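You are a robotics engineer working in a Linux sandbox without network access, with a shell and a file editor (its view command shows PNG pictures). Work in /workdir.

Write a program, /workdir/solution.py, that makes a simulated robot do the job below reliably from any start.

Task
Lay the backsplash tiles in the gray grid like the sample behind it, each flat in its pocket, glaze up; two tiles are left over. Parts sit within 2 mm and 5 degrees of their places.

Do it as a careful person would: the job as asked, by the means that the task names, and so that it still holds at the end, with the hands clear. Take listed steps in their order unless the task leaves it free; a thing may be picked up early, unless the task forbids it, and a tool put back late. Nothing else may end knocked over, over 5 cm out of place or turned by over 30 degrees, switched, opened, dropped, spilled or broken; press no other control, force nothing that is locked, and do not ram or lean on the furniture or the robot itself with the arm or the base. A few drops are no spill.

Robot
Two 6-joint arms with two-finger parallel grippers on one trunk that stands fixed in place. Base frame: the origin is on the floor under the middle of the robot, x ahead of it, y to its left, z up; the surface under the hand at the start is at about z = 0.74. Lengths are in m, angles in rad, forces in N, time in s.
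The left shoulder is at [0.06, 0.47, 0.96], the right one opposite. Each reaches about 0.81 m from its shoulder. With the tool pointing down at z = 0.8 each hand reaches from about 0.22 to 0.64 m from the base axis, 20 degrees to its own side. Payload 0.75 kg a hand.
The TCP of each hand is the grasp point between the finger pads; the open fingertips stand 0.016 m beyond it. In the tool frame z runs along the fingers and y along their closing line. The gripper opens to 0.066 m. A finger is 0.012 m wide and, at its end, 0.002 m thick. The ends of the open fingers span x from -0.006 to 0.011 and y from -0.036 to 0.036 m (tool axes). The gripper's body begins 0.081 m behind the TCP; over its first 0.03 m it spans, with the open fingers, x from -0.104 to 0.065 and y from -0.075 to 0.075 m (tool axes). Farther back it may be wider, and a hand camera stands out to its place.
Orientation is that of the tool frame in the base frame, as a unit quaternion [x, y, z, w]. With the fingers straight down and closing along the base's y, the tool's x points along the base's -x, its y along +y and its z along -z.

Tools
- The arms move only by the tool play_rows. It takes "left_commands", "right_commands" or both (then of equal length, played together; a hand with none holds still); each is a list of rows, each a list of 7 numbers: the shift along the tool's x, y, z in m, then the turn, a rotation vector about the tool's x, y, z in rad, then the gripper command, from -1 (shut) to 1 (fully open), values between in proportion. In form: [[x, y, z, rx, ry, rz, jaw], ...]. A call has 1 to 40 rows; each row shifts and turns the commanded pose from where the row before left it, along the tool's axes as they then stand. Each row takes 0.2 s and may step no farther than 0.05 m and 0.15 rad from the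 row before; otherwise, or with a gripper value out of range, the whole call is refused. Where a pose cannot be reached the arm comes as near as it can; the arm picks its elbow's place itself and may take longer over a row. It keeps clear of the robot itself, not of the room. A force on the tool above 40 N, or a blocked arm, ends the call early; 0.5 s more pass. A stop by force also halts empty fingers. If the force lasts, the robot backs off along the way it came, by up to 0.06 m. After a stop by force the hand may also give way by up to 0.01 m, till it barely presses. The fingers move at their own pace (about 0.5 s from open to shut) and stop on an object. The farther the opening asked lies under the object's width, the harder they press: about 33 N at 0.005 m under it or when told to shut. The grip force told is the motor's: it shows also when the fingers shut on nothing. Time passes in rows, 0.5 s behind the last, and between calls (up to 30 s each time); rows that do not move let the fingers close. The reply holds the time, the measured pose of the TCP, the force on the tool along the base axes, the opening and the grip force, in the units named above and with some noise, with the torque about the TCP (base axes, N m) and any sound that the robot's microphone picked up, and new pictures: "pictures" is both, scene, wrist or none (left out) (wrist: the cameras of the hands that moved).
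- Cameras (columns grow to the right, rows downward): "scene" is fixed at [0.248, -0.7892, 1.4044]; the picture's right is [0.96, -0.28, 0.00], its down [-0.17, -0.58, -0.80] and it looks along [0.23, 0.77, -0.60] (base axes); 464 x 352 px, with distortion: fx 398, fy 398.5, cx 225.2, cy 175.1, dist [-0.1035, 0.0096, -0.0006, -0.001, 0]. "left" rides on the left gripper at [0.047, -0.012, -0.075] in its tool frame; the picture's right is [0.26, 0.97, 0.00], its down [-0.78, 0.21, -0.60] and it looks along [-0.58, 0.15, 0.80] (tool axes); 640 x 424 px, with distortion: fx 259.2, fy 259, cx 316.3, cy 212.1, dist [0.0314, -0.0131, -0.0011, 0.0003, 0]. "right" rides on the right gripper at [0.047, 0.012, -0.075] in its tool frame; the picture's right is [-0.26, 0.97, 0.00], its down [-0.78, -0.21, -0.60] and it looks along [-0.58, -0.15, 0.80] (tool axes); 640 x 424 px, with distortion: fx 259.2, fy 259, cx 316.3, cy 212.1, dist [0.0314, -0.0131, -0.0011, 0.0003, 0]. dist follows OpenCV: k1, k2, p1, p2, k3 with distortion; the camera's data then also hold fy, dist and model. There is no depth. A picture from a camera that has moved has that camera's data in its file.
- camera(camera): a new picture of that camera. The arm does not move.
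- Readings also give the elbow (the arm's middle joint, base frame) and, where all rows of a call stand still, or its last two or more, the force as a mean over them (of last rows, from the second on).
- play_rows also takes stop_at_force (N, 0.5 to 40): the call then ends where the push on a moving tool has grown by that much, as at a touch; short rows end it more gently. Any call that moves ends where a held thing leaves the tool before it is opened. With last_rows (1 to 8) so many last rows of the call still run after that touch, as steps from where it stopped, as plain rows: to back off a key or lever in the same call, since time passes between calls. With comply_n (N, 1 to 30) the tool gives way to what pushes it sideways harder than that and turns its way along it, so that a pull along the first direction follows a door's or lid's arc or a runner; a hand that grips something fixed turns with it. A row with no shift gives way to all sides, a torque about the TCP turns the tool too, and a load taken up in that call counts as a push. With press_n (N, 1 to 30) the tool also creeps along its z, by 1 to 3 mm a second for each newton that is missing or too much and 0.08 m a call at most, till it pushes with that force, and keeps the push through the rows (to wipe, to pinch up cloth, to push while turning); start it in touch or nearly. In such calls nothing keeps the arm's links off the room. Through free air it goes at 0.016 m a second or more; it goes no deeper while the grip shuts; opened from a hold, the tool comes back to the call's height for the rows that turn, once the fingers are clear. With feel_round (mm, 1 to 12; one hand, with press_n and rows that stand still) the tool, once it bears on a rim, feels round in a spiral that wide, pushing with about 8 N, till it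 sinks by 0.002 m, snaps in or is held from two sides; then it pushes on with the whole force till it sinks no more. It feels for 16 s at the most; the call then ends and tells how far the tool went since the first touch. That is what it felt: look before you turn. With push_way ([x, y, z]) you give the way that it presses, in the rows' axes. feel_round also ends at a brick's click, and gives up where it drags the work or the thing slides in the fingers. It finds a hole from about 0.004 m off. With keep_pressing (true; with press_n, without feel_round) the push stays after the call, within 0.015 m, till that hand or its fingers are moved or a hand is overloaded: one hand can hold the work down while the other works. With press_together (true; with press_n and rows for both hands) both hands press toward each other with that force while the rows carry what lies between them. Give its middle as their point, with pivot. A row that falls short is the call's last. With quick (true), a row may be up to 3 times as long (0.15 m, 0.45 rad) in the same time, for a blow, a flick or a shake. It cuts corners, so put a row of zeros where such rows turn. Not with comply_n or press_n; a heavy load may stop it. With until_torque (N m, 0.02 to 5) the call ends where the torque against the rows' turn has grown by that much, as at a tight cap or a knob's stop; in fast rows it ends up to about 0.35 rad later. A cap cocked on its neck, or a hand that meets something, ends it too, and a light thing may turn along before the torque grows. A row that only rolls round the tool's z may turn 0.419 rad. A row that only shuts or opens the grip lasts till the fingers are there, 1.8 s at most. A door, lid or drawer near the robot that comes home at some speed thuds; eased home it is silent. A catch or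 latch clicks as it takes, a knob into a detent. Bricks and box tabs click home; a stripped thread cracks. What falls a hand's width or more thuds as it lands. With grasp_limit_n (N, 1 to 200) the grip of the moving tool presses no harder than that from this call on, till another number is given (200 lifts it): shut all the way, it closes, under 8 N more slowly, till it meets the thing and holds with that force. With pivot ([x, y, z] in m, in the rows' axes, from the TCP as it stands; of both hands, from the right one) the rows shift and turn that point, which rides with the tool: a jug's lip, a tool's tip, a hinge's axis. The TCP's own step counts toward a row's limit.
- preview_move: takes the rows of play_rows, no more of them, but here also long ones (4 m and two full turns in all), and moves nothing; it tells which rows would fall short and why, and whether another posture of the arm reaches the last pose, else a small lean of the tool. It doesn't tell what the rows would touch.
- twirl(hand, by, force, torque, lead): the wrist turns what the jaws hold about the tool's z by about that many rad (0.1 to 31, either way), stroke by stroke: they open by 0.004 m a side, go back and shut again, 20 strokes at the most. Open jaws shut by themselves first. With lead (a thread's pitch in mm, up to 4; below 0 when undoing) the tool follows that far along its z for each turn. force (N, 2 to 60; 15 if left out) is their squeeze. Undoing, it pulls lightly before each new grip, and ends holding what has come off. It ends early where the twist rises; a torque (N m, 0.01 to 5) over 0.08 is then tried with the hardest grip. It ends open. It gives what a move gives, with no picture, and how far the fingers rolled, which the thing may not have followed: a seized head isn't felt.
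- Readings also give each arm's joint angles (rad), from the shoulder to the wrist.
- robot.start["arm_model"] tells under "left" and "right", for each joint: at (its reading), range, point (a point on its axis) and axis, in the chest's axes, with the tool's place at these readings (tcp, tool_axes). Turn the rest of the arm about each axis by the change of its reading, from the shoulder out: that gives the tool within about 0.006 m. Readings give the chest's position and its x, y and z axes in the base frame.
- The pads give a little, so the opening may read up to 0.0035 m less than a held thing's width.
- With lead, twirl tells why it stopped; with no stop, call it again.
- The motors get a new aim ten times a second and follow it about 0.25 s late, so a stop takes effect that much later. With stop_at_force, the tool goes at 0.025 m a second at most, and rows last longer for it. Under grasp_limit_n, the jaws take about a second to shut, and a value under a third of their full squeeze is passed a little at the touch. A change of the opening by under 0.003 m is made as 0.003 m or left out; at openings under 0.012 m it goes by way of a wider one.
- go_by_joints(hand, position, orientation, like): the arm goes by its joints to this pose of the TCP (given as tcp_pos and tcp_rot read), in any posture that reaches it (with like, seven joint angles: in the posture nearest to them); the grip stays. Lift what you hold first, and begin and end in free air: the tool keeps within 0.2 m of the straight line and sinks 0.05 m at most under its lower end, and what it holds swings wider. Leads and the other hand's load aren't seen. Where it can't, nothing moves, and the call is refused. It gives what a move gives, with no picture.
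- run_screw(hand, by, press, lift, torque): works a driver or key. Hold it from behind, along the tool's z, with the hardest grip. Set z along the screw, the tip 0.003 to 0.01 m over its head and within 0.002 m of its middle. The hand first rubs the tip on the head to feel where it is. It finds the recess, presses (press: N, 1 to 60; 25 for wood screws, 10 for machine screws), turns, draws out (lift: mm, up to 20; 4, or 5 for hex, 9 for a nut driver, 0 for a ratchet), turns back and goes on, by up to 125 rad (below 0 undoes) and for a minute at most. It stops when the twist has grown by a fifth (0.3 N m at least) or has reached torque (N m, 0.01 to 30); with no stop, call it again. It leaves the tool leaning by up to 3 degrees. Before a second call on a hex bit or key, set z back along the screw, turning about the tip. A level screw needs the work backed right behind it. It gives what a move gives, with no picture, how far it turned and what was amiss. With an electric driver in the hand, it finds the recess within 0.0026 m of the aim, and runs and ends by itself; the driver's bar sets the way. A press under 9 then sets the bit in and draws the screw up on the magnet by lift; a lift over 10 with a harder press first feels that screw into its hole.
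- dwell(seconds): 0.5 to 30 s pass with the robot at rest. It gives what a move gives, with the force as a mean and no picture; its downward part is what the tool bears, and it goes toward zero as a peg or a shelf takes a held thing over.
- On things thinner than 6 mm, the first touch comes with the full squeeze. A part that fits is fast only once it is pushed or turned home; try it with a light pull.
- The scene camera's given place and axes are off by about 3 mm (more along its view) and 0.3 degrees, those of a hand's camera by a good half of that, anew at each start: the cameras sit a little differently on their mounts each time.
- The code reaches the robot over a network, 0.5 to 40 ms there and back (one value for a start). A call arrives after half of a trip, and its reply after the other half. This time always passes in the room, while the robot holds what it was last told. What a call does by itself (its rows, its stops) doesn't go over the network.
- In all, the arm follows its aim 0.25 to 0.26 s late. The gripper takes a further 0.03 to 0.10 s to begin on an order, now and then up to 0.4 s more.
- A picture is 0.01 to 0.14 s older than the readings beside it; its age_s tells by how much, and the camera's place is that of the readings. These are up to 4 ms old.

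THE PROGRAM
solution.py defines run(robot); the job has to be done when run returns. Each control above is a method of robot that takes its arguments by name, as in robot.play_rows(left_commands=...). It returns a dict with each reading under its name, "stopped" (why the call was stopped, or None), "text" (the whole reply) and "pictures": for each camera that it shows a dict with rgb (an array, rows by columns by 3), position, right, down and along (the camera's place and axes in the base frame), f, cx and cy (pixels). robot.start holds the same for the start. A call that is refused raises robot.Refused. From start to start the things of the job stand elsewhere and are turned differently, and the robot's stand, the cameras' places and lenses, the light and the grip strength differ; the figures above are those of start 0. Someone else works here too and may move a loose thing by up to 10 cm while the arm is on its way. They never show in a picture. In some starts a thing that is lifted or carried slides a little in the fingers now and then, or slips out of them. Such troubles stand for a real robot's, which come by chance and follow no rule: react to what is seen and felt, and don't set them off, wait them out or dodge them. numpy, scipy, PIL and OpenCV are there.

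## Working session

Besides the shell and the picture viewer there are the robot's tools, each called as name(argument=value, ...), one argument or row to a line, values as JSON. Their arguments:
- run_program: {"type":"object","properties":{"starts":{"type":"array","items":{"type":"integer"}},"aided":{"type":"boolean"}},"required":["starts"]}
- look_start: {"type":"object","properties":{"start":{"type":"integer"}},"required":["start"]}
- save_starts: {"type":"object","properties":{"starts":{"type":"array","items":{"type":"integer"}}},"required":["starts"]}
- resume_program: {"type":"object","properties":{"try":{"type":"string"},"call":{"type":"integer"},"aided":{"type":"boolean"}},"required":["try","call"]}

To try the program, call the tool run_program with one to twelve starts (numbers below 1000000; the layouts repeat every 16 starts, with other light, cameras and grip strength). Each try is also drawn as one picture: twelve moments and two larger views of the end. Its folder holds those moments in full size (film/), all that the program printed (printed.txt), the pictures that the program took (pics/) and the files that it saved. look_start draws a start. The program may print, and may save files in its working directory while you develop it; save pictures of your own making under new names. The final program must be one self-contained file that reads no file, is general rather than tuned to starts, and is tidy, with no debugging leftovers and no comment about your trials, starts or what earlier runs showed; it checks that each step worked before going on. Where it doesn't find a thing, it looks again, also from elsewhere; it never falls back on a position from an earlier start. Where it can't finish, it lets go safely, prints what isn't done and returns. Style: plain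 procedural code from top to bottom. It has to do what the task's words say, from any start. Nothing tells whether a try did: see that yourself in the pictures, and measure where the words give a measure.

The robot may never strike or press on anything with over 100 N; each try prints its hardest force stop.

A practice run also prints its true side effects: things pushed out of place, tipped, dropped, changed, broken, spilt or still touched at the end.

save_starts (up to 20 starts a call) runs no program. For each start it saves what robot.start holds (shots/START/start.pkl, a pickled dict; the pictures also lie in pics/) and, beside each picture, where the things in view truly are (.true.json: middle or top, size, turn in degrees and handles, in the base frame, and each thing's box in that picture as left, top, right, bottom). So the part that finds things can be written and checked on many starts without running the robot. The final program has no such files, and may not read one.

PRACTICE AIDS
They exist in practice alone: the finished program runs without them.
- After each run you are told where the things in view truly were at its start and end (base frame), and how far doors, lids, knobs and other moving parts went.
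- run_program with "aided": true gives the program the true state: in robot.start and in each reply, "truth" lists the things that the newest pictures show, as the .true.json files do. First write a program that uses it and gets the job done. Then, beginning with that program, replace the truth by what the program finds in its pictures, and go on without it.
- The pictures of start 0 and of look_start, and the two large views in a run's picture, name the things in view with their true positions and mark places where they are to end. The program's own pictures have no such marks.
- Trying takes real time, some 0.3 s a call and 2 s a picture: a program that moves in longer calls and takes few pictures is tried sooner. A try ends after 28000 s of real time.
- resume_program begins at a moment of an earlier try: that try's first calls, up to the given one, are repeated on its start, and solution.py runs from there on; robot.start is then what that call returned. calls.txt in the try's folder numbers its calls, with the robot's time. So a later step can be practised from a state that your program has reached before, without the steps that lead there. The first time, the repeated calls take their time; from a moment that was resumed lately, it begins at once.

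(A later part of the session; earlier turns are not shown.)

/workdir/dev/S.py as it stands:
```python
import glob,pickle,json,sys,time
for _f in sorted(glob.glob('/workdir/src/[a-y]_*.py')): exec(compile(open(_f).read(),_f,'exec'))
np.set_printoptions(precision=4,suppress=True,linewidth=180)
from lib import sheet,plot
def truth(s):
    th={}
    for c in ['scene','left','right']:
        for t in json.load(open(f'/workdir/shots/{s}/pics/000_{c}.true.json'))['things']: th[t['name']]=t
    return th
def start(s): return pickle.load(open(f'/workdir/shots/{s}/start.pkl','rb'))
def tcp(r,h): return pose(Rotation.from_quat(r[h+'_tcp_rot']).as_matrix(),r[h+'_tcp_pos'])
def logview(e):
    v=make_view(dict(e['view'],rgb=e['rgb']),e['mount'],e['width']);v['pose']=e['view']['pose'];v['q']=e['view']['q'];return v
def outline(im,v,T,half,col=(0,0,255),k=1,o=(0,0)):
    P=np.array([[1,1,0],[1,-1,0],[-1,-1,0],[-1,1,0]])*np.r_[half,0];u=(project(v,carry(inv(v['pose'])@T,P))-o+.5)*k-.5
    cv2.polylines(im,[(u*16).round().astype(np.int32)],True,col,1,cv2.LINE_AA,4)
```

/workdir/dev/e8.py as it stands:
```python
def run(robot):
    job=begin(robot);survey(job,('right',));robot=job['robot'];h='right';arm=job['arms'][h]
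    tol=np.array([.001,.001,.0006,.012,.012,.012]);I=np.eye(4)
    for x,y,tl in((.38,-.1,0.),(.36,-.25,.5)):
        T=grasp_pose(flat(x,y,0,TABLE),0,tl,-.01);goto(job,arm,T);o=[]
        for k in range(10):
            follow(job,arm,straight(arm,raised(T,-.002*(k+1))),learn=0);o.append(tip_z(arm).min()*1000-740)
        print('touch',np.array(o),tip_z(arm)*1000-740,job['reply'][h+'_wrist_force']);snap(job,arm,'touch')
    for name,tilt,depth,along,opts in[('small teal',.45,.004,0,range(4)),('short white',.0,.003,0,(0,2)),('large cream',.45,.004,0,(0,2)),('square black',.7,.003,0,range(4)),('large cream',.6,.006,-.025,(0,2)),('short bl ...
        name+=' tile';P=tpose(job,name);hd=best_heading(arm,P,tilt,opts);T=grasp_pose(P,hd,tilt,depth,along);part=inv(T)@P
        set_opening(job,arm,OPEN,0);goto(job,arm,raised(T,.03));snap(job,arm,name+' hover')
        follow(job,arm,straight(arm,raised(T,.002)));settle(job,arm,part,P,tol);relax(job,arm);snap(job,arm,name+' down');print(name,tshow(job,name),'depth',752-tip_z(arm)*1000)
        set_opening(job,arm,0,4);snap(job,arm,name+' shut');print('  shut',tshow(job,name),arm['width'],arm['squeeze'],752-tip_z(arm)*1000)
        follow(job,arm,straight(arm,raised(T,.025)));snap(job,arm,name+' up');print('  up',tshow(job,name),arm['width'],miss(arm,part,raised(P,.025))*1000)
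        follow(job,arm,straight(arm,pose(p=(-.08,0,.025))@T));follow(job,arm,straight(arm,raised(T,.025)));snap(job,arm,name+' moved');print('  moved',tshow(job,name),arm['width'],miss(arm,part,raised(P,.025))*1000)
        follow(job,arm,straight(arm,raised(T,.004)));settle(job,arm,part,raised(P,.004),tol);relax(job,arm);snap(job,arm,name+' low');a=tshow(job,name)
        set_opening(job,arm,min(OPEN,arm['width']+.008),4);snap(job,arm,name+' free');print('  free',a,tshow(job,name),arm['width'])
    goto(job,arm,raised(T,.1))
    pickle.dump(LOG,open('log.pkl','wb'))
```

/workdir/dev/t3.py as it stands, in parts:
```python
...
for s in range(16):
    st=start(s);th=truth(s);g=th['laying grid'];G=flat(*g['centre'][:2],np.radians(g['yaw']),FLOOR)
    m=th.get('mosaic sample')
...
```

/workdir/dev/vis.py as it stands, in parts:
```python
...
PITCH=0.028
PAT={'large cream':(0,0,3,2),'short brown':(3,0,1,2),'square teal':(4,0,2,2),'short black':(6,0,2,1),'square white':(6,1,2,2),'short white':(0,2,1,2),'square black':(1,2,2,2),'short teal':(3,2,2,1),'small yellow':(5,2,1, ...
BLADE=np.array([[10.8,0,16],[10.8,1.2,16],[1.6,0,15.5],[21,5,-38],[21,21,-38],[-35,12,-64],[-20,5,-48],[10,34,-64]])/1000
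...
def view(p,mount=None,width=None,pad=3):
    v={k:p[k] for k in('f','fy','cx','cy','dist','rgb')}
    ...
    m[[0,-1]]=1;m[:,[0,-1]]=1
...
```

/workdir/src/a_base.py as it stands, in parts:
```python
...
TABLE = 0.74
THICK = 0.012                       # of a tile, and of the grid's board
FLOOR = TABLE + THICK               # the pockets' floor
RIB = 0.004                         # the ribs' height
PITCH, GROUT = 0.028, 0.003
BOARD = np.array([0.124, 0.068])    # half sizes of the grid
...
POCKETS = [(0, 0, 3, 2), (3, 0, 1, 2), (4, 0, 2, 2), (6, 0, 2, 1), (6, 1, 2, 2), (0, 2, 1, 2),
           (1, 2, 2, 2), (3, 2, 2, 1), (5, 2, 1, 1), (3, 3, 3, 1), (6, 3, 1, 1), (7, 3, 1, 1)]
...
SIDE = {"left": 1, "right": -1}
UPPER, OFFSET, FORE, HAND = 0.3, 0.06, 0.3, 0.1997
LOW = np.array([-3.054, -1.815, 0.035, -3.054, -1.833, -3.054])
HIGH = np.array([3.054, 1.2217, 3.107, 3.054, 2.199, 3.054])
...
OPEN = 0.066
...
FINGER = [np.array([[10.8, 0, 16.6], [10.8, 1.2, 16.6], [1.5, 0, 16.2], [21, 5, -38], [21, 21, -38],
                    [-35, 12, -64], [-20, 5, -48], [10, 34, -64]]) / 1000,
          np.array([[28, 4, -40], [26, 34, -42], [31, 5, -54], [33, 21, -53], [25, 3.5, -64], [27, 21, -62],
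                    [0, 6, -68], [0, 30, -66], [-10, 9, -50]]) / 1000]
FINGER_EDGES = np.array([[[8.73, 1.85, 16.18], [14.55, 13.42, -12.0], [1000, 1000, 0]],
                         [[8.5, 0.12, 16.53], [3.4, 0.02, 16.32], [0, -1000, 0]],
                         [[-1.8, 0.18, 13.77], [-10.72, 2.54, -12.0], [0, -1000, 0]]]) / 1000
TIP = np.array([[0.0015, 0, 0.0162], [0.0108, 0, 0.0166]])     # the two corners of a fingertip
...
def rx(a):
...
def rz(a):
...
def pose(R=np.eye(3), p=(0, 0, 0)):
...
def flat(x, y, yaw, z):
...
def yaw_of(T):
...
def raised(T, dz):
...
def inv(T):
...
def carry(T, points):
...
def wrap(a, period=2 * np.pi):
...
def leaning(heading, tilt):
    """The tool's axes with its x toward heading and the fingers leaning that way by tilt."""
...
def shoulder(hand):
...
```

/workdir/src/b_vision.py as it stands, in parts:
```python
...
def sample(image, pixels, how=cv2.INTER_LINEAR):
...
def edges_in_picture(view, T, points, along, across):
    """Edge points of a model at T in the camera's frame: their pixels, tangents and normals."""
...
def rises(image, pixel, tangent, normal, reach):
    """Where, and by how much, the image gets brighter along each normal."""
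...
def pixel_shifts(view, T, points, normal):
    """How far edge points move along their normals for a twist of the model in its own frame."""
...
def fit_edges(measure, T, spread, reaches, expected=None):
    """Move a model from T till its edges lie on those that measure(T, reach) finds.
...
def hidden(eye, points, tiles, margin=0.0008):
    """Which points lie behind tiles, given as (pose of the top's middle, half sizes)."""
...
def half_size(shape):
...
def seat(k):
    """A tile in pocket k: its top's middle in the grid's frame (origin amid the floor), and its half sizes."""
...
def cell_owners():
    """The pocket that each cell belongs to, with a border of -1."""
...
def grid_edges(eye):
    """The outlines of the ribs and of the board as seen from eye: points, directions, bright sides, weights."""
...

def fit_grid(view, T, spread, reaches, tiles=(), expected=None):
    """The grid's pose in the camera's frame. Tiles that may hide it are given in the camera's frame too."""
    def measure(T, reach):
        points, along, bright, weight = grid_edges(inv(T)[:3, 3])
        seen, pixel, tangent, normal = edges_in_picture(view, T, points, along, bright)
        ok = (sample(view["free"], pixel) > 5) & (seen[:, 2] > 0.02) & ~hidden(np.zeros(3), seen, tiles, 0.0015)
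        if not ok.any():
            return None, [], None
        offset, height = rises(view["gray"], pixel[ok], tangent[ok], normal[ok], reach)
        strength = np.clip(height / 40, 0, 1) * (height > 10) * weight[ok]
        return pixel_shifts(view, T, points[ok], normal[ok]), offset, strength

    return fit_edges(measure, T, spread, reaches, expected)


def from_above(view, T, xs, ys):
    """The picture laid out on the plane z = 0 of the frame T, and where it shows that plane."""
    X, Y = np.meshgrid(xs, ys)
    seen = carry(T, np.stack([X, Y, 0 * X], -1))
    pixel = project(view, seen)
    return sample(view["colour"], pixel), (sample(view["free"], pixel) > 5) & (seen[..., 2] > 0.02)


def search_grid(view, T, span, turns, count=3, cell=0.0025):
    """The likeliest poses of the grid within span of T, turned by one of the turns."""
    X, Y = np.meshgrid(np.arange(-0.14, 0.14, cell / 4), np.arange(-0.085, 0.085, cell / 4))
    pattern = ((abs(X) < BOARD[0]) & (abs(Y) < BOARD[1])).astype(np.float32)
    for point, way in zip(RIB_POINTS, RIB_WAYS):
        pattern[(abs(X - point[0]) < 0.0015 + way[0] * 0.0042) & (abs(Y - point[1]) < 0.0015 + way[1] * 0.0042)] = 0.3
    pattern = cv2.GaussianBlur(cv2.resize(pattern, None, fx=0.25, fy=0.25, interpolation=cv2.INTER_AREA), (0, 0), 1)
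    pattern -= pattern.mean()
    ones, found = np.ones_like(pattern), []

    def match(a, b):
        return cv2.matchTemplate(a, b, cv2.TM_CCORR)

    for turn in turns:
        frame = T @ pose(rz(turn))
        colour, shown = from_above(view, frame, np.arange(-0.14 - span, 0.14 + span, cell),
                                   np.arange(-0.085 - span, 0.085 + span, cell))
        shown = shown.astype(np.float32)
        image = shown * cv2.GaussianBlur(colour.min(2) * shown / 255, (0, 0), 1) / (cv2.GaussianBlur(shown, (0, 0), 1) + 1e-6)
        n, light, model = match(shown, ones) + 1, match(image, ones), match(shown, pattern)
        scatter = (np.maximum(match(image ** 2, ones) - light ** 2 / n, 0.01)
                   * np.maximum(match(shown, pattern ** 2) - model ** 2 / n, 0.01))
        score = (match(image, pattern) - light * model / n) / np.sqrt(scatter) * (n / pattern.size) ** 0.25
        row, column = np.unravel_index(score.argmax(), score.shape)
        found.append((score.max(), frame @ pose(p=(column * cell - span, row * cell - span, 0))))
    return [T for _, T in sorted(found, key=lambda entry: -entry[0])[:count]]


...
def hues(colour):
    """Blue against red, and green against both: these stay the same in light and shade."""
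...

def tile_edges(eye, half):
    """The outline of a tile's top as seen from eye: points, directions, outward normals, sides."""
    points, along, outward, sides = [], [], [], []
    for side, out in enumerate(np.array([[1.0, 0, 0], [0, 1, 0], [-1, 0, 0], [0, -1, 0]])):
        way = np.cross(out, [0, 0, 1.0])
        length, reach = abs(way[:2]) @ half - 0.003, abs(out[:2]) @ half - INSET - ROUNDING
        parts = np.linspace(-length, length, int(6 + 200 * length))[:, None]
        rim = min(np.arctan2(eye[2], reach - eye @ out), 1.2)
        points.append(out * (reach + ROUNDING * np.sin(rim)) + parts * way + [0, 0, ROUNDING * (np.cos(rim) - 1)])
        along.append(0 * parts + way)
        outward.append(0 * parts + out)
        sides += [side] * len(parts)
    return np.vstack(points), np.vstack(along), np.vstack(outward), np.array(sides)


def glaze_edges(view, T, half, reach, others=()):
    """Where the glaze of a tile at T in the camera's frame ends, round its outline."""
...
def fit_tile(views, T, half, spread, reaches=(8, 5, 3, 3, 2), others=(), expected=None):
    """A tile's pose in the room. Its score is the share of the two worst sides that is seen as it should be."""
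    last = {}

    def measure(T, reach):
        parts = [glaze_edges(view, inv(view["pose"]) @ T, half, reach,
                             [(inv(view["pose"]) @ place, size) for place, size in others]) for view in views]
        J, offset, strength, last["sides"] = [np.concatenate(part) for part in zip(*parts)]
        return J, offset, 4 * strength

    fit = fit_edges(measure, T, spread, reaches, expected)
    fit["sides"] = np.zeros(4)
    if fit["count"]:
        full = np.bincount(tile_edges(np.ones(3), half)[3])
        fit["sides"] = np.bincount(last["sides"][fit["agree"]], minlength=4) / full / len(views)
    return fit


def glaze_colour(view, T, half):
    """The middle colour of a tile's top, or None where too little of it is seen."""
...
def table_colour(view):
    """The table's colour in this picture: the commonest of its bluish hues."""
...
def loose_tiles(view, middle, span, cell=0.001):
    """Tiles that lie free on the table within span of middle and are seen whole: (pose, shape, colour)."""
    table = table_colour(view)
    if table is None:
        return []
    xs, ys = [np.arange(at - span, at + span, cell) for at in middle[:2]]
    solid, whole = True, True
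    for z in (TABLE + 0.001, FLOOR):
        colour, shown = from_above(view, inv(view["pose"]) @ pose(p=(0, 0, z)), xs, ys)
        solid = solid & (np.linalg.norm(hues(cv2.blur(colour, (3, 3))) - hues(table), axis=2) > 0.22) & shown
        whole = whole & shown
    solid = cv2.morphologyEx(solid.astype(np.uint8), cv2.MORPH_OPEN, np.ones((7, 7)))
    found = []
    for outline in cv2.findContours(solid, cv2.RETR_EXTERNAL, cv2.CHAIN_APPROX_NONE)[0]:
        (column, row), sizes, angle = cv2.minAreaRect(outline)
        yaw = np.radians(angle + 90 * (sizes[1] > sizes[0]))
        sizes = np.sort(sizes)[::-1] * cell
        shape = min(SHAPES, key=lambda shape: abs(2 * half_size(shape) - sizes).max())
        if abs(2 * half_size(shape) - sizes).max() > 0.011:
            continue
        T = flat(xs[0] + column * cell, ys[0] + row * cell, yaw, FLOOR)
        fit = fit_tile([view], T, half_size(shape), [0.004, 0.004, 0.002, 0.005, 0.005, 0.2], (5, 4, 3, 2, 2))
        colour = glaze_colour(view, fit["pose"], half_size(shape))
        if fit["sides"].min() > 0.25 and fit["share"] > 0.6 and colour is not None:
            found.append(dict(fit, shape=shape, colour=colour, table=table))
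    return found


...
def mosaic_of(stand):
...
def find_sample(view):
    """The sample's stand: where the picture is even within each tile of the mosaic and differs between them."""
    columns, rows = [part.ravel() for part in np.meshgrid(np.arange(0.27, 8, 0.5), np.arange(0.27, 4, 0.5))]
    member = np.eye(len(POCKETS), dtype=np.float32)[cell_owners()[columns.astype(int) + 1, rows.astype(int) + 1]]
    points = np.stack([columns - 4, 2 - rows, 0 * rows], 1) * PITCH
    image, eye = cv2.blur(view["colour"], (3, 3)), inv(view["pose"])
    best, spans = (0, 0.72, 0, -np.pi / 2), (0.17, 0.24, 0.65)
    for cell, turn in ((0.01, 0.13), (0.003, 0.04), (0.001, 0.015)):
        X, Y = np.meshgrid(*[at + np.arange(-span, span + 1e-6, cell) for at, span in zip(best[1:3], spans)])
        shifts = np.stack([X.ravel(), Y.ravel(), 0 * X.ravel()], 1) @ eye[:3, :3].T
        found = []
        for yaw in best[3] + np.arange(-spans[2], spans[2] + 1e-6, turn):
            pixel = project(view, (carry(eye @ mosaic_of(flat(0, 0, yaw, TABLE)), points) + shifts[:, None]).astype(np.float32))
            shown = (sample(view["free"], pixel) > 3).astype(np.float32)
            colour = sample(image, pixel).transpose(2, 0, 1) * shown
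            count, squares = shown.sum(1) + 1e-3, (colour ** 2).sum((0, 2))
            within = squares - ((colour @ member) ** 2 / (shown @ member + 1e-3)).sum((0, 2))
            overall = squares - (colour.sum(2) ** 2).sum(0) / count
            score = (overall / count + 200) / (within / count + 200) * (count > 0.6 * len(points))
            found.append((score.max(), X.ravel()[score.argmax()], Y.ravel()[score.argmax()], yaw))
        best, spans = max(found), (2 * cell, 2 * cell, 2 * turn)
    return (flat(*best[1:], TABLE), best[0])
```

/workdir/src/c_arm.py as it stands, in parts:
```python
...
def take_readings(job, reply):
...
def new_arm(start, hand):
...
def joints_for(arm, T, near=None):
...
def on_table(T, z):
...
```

```bash
cd /workdir; python - <<'E'
b=open('src/b_vision.py').read()
b=b.replace('''    return (flat(*best[1:], TABLE), best[0])
''','''    return flat(*best[1:], TABLE) if best[0] > 20 else None
''')
i=b.index('def fit_grid(');j=b.index('def from_above')
b=b[:i]+'''def fit_grid(view, T, spread, reaches, laid=(), covers=(), expected=None):
    """The grid's pose in the camera's frame, from its ribs, its outline and the tiles laid in it.

    covers are other tiles that may hide it, in the camera's frame too."""
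    def measure(T, reach):
        tiles = [(T @ seat(k)[0], seat(k)[1]) for k in laid]
        points, along, bright, weight = grid_edges(inv(T)[:3, 3])
        seen, pixel, tangent, normal = edges_in_picture(view, T, points, along, bright)
        ok = (sample(view["free"], pixel) > 5) & (seen[:, 2] > 0.02) & ~hidden(np.zeros(3), seen, [*covers, *tiles], 0.0015)
        parts = [(np.zeros((0, 6)), np.zeros(0), np.zeros(0))]
        if ok.any():
            offset, height = rises(view["gray"], pixel[ok], tangent[ok], normal[ok], reach)
            parts.append((pixel_shifts(view, T, points[ok], normal[ok]), offset,
                          np.clip(height / 40, 0, 1) * (height > 10) * weight[ok]))
        for k, tile in zip(laid, tiles):
            J, offset, strength, _ = glaze_edges(view, *tile, max(reach, 3), covers)
            J[:, 3:] += np.cross(seat(k)[0][:3, 3], J[:, :3])
            parts.append((J / 3, offset / 3, strength))
        return [np.concatenate(part) for part in zip(*parts)]

    return fit_edges(measure, T, spread, reaches, expected)


'''+b[j:]
b=b.replace('''def search_grid(view, T, span, turns, count=3, cell=0.0025):
    """The likeliest poses of the grid within span of T, turned by one of the turns."""''','''def search_grid(view, T, span, turns, count, shades, cell=0.0025):
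    """The likeliest poses of the grid within span of T, turned by one of the turns.

    shades tells how pale the filled pockets are."""''')
b=b.replace('''    pattern = cv2.GaussianBlur(cv2.resize(pattern''','''    for k, shade in shades.items():
        middle, half = seat(k)
        pattern[(abs(X - middle[0, 3]) < half[0]) & (abs(Y - middle[1, 3]) < half[1])] = shade
    pattern = cv2.GaussianBlur(cv2.resize(pattern''')
b=b.replace('''    """A tile's pose in the room. Its score is the share of the two worst sides that is seen as it should be."""''','''    """A tile's pose in the room from one or more views, with the share of each side that is seen where it should be."""''')
b=b.replace('''    solid, whole = True, True
''','''    solid = True
''').replace('''        whole = whole & shown
''','')
b+='''

def sample_colours(view, stand):
    """The looks of the sample's tiles that this view shows, by pocket."""
    table, found = table_colour(view), {}
    for k in range(len(POCKETS)):
        middle, half = seat(k)
        colour = glaze_colour(view, mosaic_of(stand) @ raised(middle, -THICK), half * 0.8)
        if colour is not None and table is not None:
            found[k] = looks(colour, table)
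    return found
'''
b=b.replace('''def tile_edges(eye''','''def looks(colour, table):
    """Hues and brightness beside the table's in the same picture: alike for all cameras."""
    return np.r_[hues(colour) - hues(table), 0.6 * np.log((colour.mean() + 8) / (table.mean() + 8))]


def tile_edges(eye''')
b=b.replace('''found.append(dict(fit, shape=shape, colour=colour, table=table))''','''found.append(dict(pose=fit["pose"], half=half_size(shape), looks=looks(colour, table),
                              shade=colour.min() / 255, weight=fit["share"] / np.linalg.norm((inv(view["pose"]) @ T)[:3, 3]) ** 2))''')
b=b.replace('''are seen whole: (pose, shape, colour)."""''','''are seen whole."""''')
open('src/b_vision.py','w').write(b)
E
cat > src/d_plan.py <<'E'


# ---------------------------------------------------------------- room for the hand
DEPTH = 0.004           # the fingertips hold a tile this far below its top
CARRY = 0.782           # the lowest point of hand and load between places
TILTS = (0.05, 0.15, 0.25, 0.33, 0.4, 0.47, 0.54, 0.6)
BODY = np.array([[x, y, -0.081] for x in (-0.104, -0.06, -0.02, 0.02, 0.065) for y in np.linspace(-0.075, 0.075, 7)]
                + [[0.07, y, -0.058] for y in (-0.04, 0, 0.04)]
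                + [[x, y, -0.15] for x in (-0.09, 0, 0.07) for y in (-0.07, 0, 0.07)])
FINGER_POINTS = np.vstack(FINGER + [FINGER_EDGES[:, 1]])


def hand_points(opening, tips=True):
    finger = FINGER_POINTS[tips | (FINGER_POINTS[:, 2] < 0)] + [0, opening / 2, 0]
    return np.vstack([BODY, finger, finger * [1, -1, 1]])


def corners(half, z=-THICK):
    return np.array([[a * half[0], b * half[1], z] for a in (-1, 1) for b in (-1, 1)])


def obstacles(job, skip=None):
    """What stands on the table, as boxes: the pose of the top's middle, and half sizes with a margin."""
    boxes = [(tile["pose"], tile["half"] + 0.003) for tile in job["tiles"] if tile is not skip and not tile["laid"]]
    boxes.append((raised(job["grid"], THICK if laid(job) else RIB), BOARD + 0.003))
    for front, top in ((-0.05, 0.05), (-0.025, 0.1), (0.004, 0.157)):
        boxes.append((job["sample"] @ pose(p=(0, (0.1 + front) / 2, top)), np.array([0.136, (0.1 - front) / 2])))
    return np.array([inv(on_table(T, T[2, 3])) for T, _ in boxes]), np.array([half for _, half in boxes])


def headroom(boxes, points):
    """The least height of the points above whatever lies under them."""
    local = np.einsum("bij,pj->bpi", boxes[0][:, :3, :3], points) + boxes[0][:, None, :3, 3]
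    over = (abs(local[..., :2]) < boxes[1][:, None]).all(2)
    return min(points[:, 2].min() - TABLE, local[over, 2].min(initial=1.0))


def laid(job):
    return [tile["pocket"] for tile in job["tiles"] if tile["laid"]]


def reachable(q, margin=1.0):
    room = margin * np.array([0.05, 0.02, 0.3, 0.05, 0.05, 0.06])
    return (q > LOW + room).all() and (q < HIGH - room).all()


def can_stand(arm, boxes, T, opening, tips=True, margin=1.0):
    """The joint angles for a tool pose, if the arm reaches it and can lift from it, and the hand has room."""
    q = joints_for(arm, T)
    fine = (reachable(q, margin) and reachable(joints_for(arm, raised(T, 0.035), q), margin)
            and (T[:3, 3] - HAND * T[:3, 2])[0] > 0.2 and headroom(boxes, carry(T, hand_points(opening, tips))) > 0.004)
    return q if fine else None


# ---------------------------------------------------------------- choosing how to carry a tile
def quarter_turns(T, half):
    """The tile's frames whose y side fits between the fingers."""
    turned = [(T @ pose(rz(k * np.pi / 2)), half[::-1] if k % 2 else half) for k in range(4)]
    return [(frame, size) for frame, size in turned if 2 * size[1] < OPEN - 0.008]


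def grip_pose(half, tilt, back=0.0, skew=0.0, roll=0.0, depth=DEPTH):
    """The tool in a tile's frame, with the fingers leaning by tilt and set back from the middle."""
    R = rx(roll) @ rz(skew) @ leaning(0, tilt)
    along = -back * (half[0] - 0.008) - np.interp(tilt, [0.05, 0.5], [0.0045, 0.001])
    return pose(R, [along, 0, -depth - 0.5 * half[1] * abs(roll)] - R @ TIP[0])


def opening_for(half, skew=0.0):
    return min(OPEN, (2 * half[1] + 0.01 * abs(np.sin(skew))) / np.cos(skew) + 0.014)


def holds(job, T, half, skip, tips=True, rough=False):
    """The ways to hold a tile that lies at T, by kind of grip. Rough ones turn it a little in the fingers."""
    boxes, found = obstacles(job, skip), {}
    twists = [(skew, roll) for skew in (0, -0.25, 0.25, -0.5, 0.5) for roll in (0, -0.18, 0.18)] if rough else [(0, 0)]
    for arm in job["arms"].values():
        for frame, size in quarter_turns(T, half):
            for tilt in TILTS[::-1][:3] + TILTS[:1] if rough else TILTS:
                for back in (0, 0.45, 0.9) if size[0] > 0.02 else (0,):
                    for skew, roll in twists:
                        grip = grip_pose(size, tilt, back, skew, roll)
                        q = can_stand(arm, boxes, frame @ grip, opening_for(size, skew), tips)
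                        if q is not None:
                            cost = (4 * tilt ** 2 + 50 * back * size[0] + 8 * abs(skew) + 20 * abs(roll)
                                    + 0.01 / (HIGH[1] - q[1]))
                            found.setdefault((arm["hand"], *size.round(4), tilt, back, skew, roll), []).append(
                                dict(arm=arm, frame=frame, half=size, grip=grip, q=q, cost=cost,
                                     opening=opening_for(size, skew)))
    return found


def swing(a, b):
    return 0.15 * abs(a["q"] - b["q"]).max()


def crowding(job, way):
    """How many of the two fingers come down beside a laid tile."""
    tips = carry(inv(job["grid"]) @ way["frame"], np.array([[way["grip"][0, 3] + x, side * (way["half"][1] + 0.008), 0]
                                                            for side in (-1, 1) for x in (-0.004, 0.01)]))
    cells = np.clip(np.floor([5 + tips[:, 0] / PITCH, 3 - tips[:, 1] / PITCH]).astype(int), 0, [[9], [5]])
    return np.isin(cell_owners()[cells[0], cells[1]], laid(job)).reshape(2, 2).any(1).sum()


def pocket_holds(job, k):
    middle, half = seat(k)
    found = holds(job, job["grid"] @ middle, half, None, tips=False)
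    for ways in found.values():
        for way in ways:
            way["cost"] += 0.8 * crowding(job, way)
    return found


def free_spots(job, tile):
    """Places on the near part of the table with room for the tile and the fingers, nearest to the middle first."""
    boxes = obstacles(job, tile)
    radius = np.linalg.norm(tile["half"]) + 0.012
    disc = np.array([[r * np.cos(a), r * np.sin(a), TABLE + 0.005] for r in (0, radius / 2, radius)
                     for a in np.arange(0, 6.28, 0.35)])
    spots = [np.array([x, y, 0]) for x in np.arange(0.32, 0.56, 0.03) for y in np.arange(-0.3, 0.31, 0.03)]
    spots.sort(key=lambda spot: np.hypot(spot[0] - 0.33, spot[1]))
    return [spot for spot in spots if headroom(boxes, disc + spot) > 0]


def stop_over(job, tile, takes, lays):
    """A way to take the tile and a place to set it down, from where it can go on to its pocket."""
    boxes, plans = obstacles(job, tile), []
    firsts = [way for hand in SIDE for way in
              sorted((way for key in takes if key[0] == hand for way in takes[key]), key=lambda way: way["cost"])[:2]]
    seconds = sorted((way for ways in lays.values() for way in ways), key=lambda way: way["cost"])[:12]
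    for spot in free_spots(job, tile):
        for yaw in np.arange(0, 6.28, np.pi / 6):
            T = flat(spot[0], spot[1], yaw, FLOOR)
            for take in firsts:
                q = can_stand(take["arm"], boxes, T @ take["grip"], take["opening"], margin=2)
                if q is None:
                    continue
                put = dict(take, frame=T, q=q)
                onward = next((lay["cost"] for lay in seconds for frame, size in quarter_turns(T, take["half"])
                               if np.allclose(size, lay["half"])
                               and can_stand(lay["arm"], boxes, frame @ lay["grip"], lay["opening"], margin=3) is not None), None)
                if onward is not None:
                    plans.append((take["cost"] + swing(take, put) + onward, take, put))
        if len(plans) > 40:
            break
    return min(plans, key=lambda plan: plan[0]) if plans else None


def plan_move(job, tile):
    """How to take a tile and where to bring it: (take, put, whether put is its pocket), or None."""
    lays = pocket_holds(job, tile["pocket"])
    takes = holds(job, tile["pose"], tile["half"], tile) or holds(job, tile["pose"], tile["half"], tile, rough=True)
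    if not lays or not takes:
        return None
    direct = min(((lay["cost"] + swing(take, lay), take, lay) for key in lays for lay in lays[key]
                  for take in takes.get(key, [])), key=lambda plan: plan[0], default=None)
    easiest = min(way["cost"] for ways in lays.values() for way in ways)
    if direct is None or direct[0] > easiest + 2.0 + 2 * tile["stops"]:
        staged = stop_over(job, tile, takes, lays)
        if staged:
            return staged[1], staged[2], False
    return direct and (direct[1], direct[2], True)
E
cd dev; cat > fake.py <<'E'
from S import *
NAMES=['large cream','short brown','square teal','short black','square white','short white','square black','short teal','small yellow','long brown','small teal','small cream']
SAMP={0:(0.667,-0.072,-88),1:(0.716,-0.008,-126),2:(0.694,-0.153,-86),3:(0.688,-0.094,-88),4:(0.737,-0.111,-82),5:(0.679,-0.059,-99),6:(0.659,-0.08,-97),7:(0.751,-0.067,-121),8:(0.763,-0.101,-81),9:(0.687,-0.078,-83),10:(0.725,-0.041,-83),11:(0.689,-0.02,-111),12:(0.721,-0.105,-105),13:(0.693,0.012,-96),14:(0.788,-0.031,-65),15:(0.705,-0.078,-69)}
def fakejob(s):
    st=start(s);th=truth(s);g=th['laying grid']
    job=dict(arms={h:new_arm(st,h) for h in SIDE},grid=flat(*g['centre'][:2],np.radians(g['yaw']),FLOOR),sample=flat(*SAMP[s][:2],np.radians(SAMP[s][2]),TABLE),tiles=[])
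    for n,t in th.items():
        if n.endswith(' tile'):
            job['tiles'].append(dict(name=n[:-5],pose=flat(*t['centre'][:2],np.radians(t['yaw']),FLOOR),half=np.array(t['size'][:2])/2,laid=False,stops=0,pocket=NAMES.index(n[:-5]) if n[:-5] in NAMES else None))
    take_readings(job,st)
    return job
E
cat > t5.py <<'E'
from fake import *
for s in range(16):
    job=fakejob(s);G=job['grid'];o=[]
    for d in (0,.02,.04,.06,.08):
        best=None
        for a in ([0] if d==0 else np.radians([135,160,180,200,225])):
            job['grid']=pose(p=(d*np.cos(a),d*np.sin(a),0))@G
            c=[min((w['cost'] for ws in pocket_holds(job,k).values() for w in ws),default=9) for k in (0,1,2,3,4,5,9,11)]
            if best is None or max(c)<best[0]:best=(round(max(c),1),round(np.degrees(a)))
        o.append(best)
        if best[0]<1:break
    job['grid']=G;r=[]
    for t in job['tiles']:
        if t['pocket'] is None:continue
        h=holds(job,t['pose'],t['half'],t)
        if not h:h=holds(job,t['pose'],t['half'],t,rough=True)
        b=min(((w['cost'],k) for k,ws in h.items() for w in ws),default=(99,None))
        if b[0]>.8:r.append((t['name'],round(b[0],1),b[1] and b[1][3:]))
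    print(s,str(o).replace('np.float64',''),str(r).replace('np.float64',''),flush=True)
E
time python t5.py
```

```text
0 [((3.5), 0), ((1.4), 135), ((0.7), 160)] [('long brown', 99, None)]
1 [((1.0), 0), ((0.5), 135)] [('long brown', 99, None)]
2 [((0.5), 0)] []
3 [((0.1), 0)] [('square white', (1.6), (0.6, 0, 0, 0))]
4 [(9, 0), (9, 135), ((2.3), 200), ((0.9), 225)] [('square white', (1.8), (0.6, 0, 0, 0)), ('long brown', (1.1), (0.47, 0, 0, 0))]
5 [((0.3), 0)] []
6 [((0.8), 0)] []
7 [((3.0), 0), ((1.1), 160), ((0.8), 225)] []
8 [((1.4), 0), ((0.9), 200)] [('long brown', (5.0), (0.47, 0, -0.5, 0))]
9 [((0.5), 0)] []
10 [(9, 0), (9, 135), ((2.2), 160), ((1.1), 225), ((0.6), 225)] [('long brown', (5.9), (0.6, 0, -0.5, 0))]
11 [((0.2), 0)] [('long brown', (3.0), (0.47, 0, -0.25, 0))]
12 [((1.0), 0), ((0.5), 135)] [('square white', (0.8), (0.4, 0, 0, 0)), ('long brown', (3.0), (0.47, 0, -0.25, 0))]
13 [((0.2), 0)] []
14 [(9, 0), (9, 135), ((1.5), 160), ((1.0), 180), ((0.6), 180)] [('long brown', 99, None)]
15 [((1.6), 0), ((1.0), 160), ((0.6), 160)] []
real	1m0.194s
user	0m51.883s
sys	0m0.330s
```

```bash
cd /workdir/dev; cat > t6.py <<'E'
from fake import *
for s in (0,1,8,10,11,12,14):
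    job=fakejob(s);t=[t for t in job['tiles'] if t['name']=='long brown'][0];boxes=obstacles(job,t);arm=job['arms']['right']
    d=t['pose'][:2,3]-shoulder('right')[:2]
    print(s,t['pose'][:2,3],'r',np.hypot(*d).round(3),'axis vs radial',np.degrees(wrap(yaw_of(t['pose'])-np.arctan2(d[1],d[0]),np.pi)).round())
    for roll in (0,.1,.2,.3,.4):
      o=[]
      for skew in (0,.2,.4,.6,.8,1.0):
        best=[]
        for frame,size in quarter_turns(t['pose'],t['half']):
          for tilt in np.arange(0.05,.72,.05):
            for back in (-.45,0,.45):
              for a in(-1,1):
                for b in(-1,1):
                  g=grip_pose(size,tilt,back,a*skew,b*roll)
                  if can_stand(arm,boxes,frame@g,opening_for(size,skew)) is not None:best.append(tilt)
        o.append('%.2f'%min(best) if best else '  - ')
      print('   roll',roll,*o)
E
time python t6.py
```

```text
0 [ 0.727 -0.336] r 0.68 axis vs radial -85.0
   roll 0   -    -    -    -  0.65 0.50
   roll 0.1   -    -    -    -  0.45 0.40
   roll 0.2   -    -    -    -    -    - 
   roll 0.3   -    -    -    -    -    - 
   roll 0.4   -    -    -    -    -    - 
1 [ 0.669 -0.225] r 0.656 axis vs radial -85.0
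   roll 0   -    -    -  0.65 0.50 0.40
   roll 0.1   -    -    -  0.35 0.25 0.25
   roll 0.2   -    -    -    -    -    - 
   roll 0.3   -    -    -    -    -    - 
   roll 0.4   -    -    -    -    -    - 
8 [ 0.653 -0.284] r 0.621 axis vs radial 89.0
   roll 0   -    -  0.35 0.20 0.20 0.15
   roll 0.1   -  0.10 0.05 0.05 0.05 0.05
   roll 0.2   -    -    -    -    -    - 
   roll 0.3   -    -    -    -    -    - 
   roll 0.4   -    -    -    -    -    - 
10 [ 0.705 -0.269] r 0.676 axis vs radial 70.0
   roll 0   -    -    -  0.50 0.40 0.40
   roll 0.1   -    -  0.50 0.35 0.30 0.30
   roll 0.2   -    -    -    -    -    - 
   roll 0.3   -    -    -    -    -    - 
   roll 0.4   -    -    -    -    -    - 
11 [ 0.641 -0.247] r 0.622 axis vs radial 72.0
   roll 0   -  0.25 0.15 0.15 0.10 0.10
   roll 0.1 0.05 0.05 0.05 0.05 0.05 0.05
   roll 0.2   -    -    -    -    -    - 
   roll 0.3   -    -    -    -    -    - 
   roll 0.4   -    -    -    -    -    - 
12 [ 0.652 -0.319] r 0.611 axis vs radial 86.0
   roll 0   -  0.35 0.15 0.10 0.10 0.10
   roll 0.1 0.05 0.05 0.05 0.05 0.05 0.05
   roll 0.2   -    -    -    -    -    - 
   roll 0.3   -    -    -    -    -    - 
   roll 0.4   -    -    -    -    -    - 
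14 [ 0.695 -0.259] r 0.669 axis vs radial 84.0
   roll 0   -    -    -    -  0.50 0.40
   roll 0.1   -    -    -  0.50 0.35 0.30
   roll 0.2   -    -    -    -    -    - 
   roll 0.3   -    -    -    -    -    - 
   roll 0.4   -    -    -    -    -    - 
real	0m20.486s
user	0m18.922s
sys	0m0.261s
```

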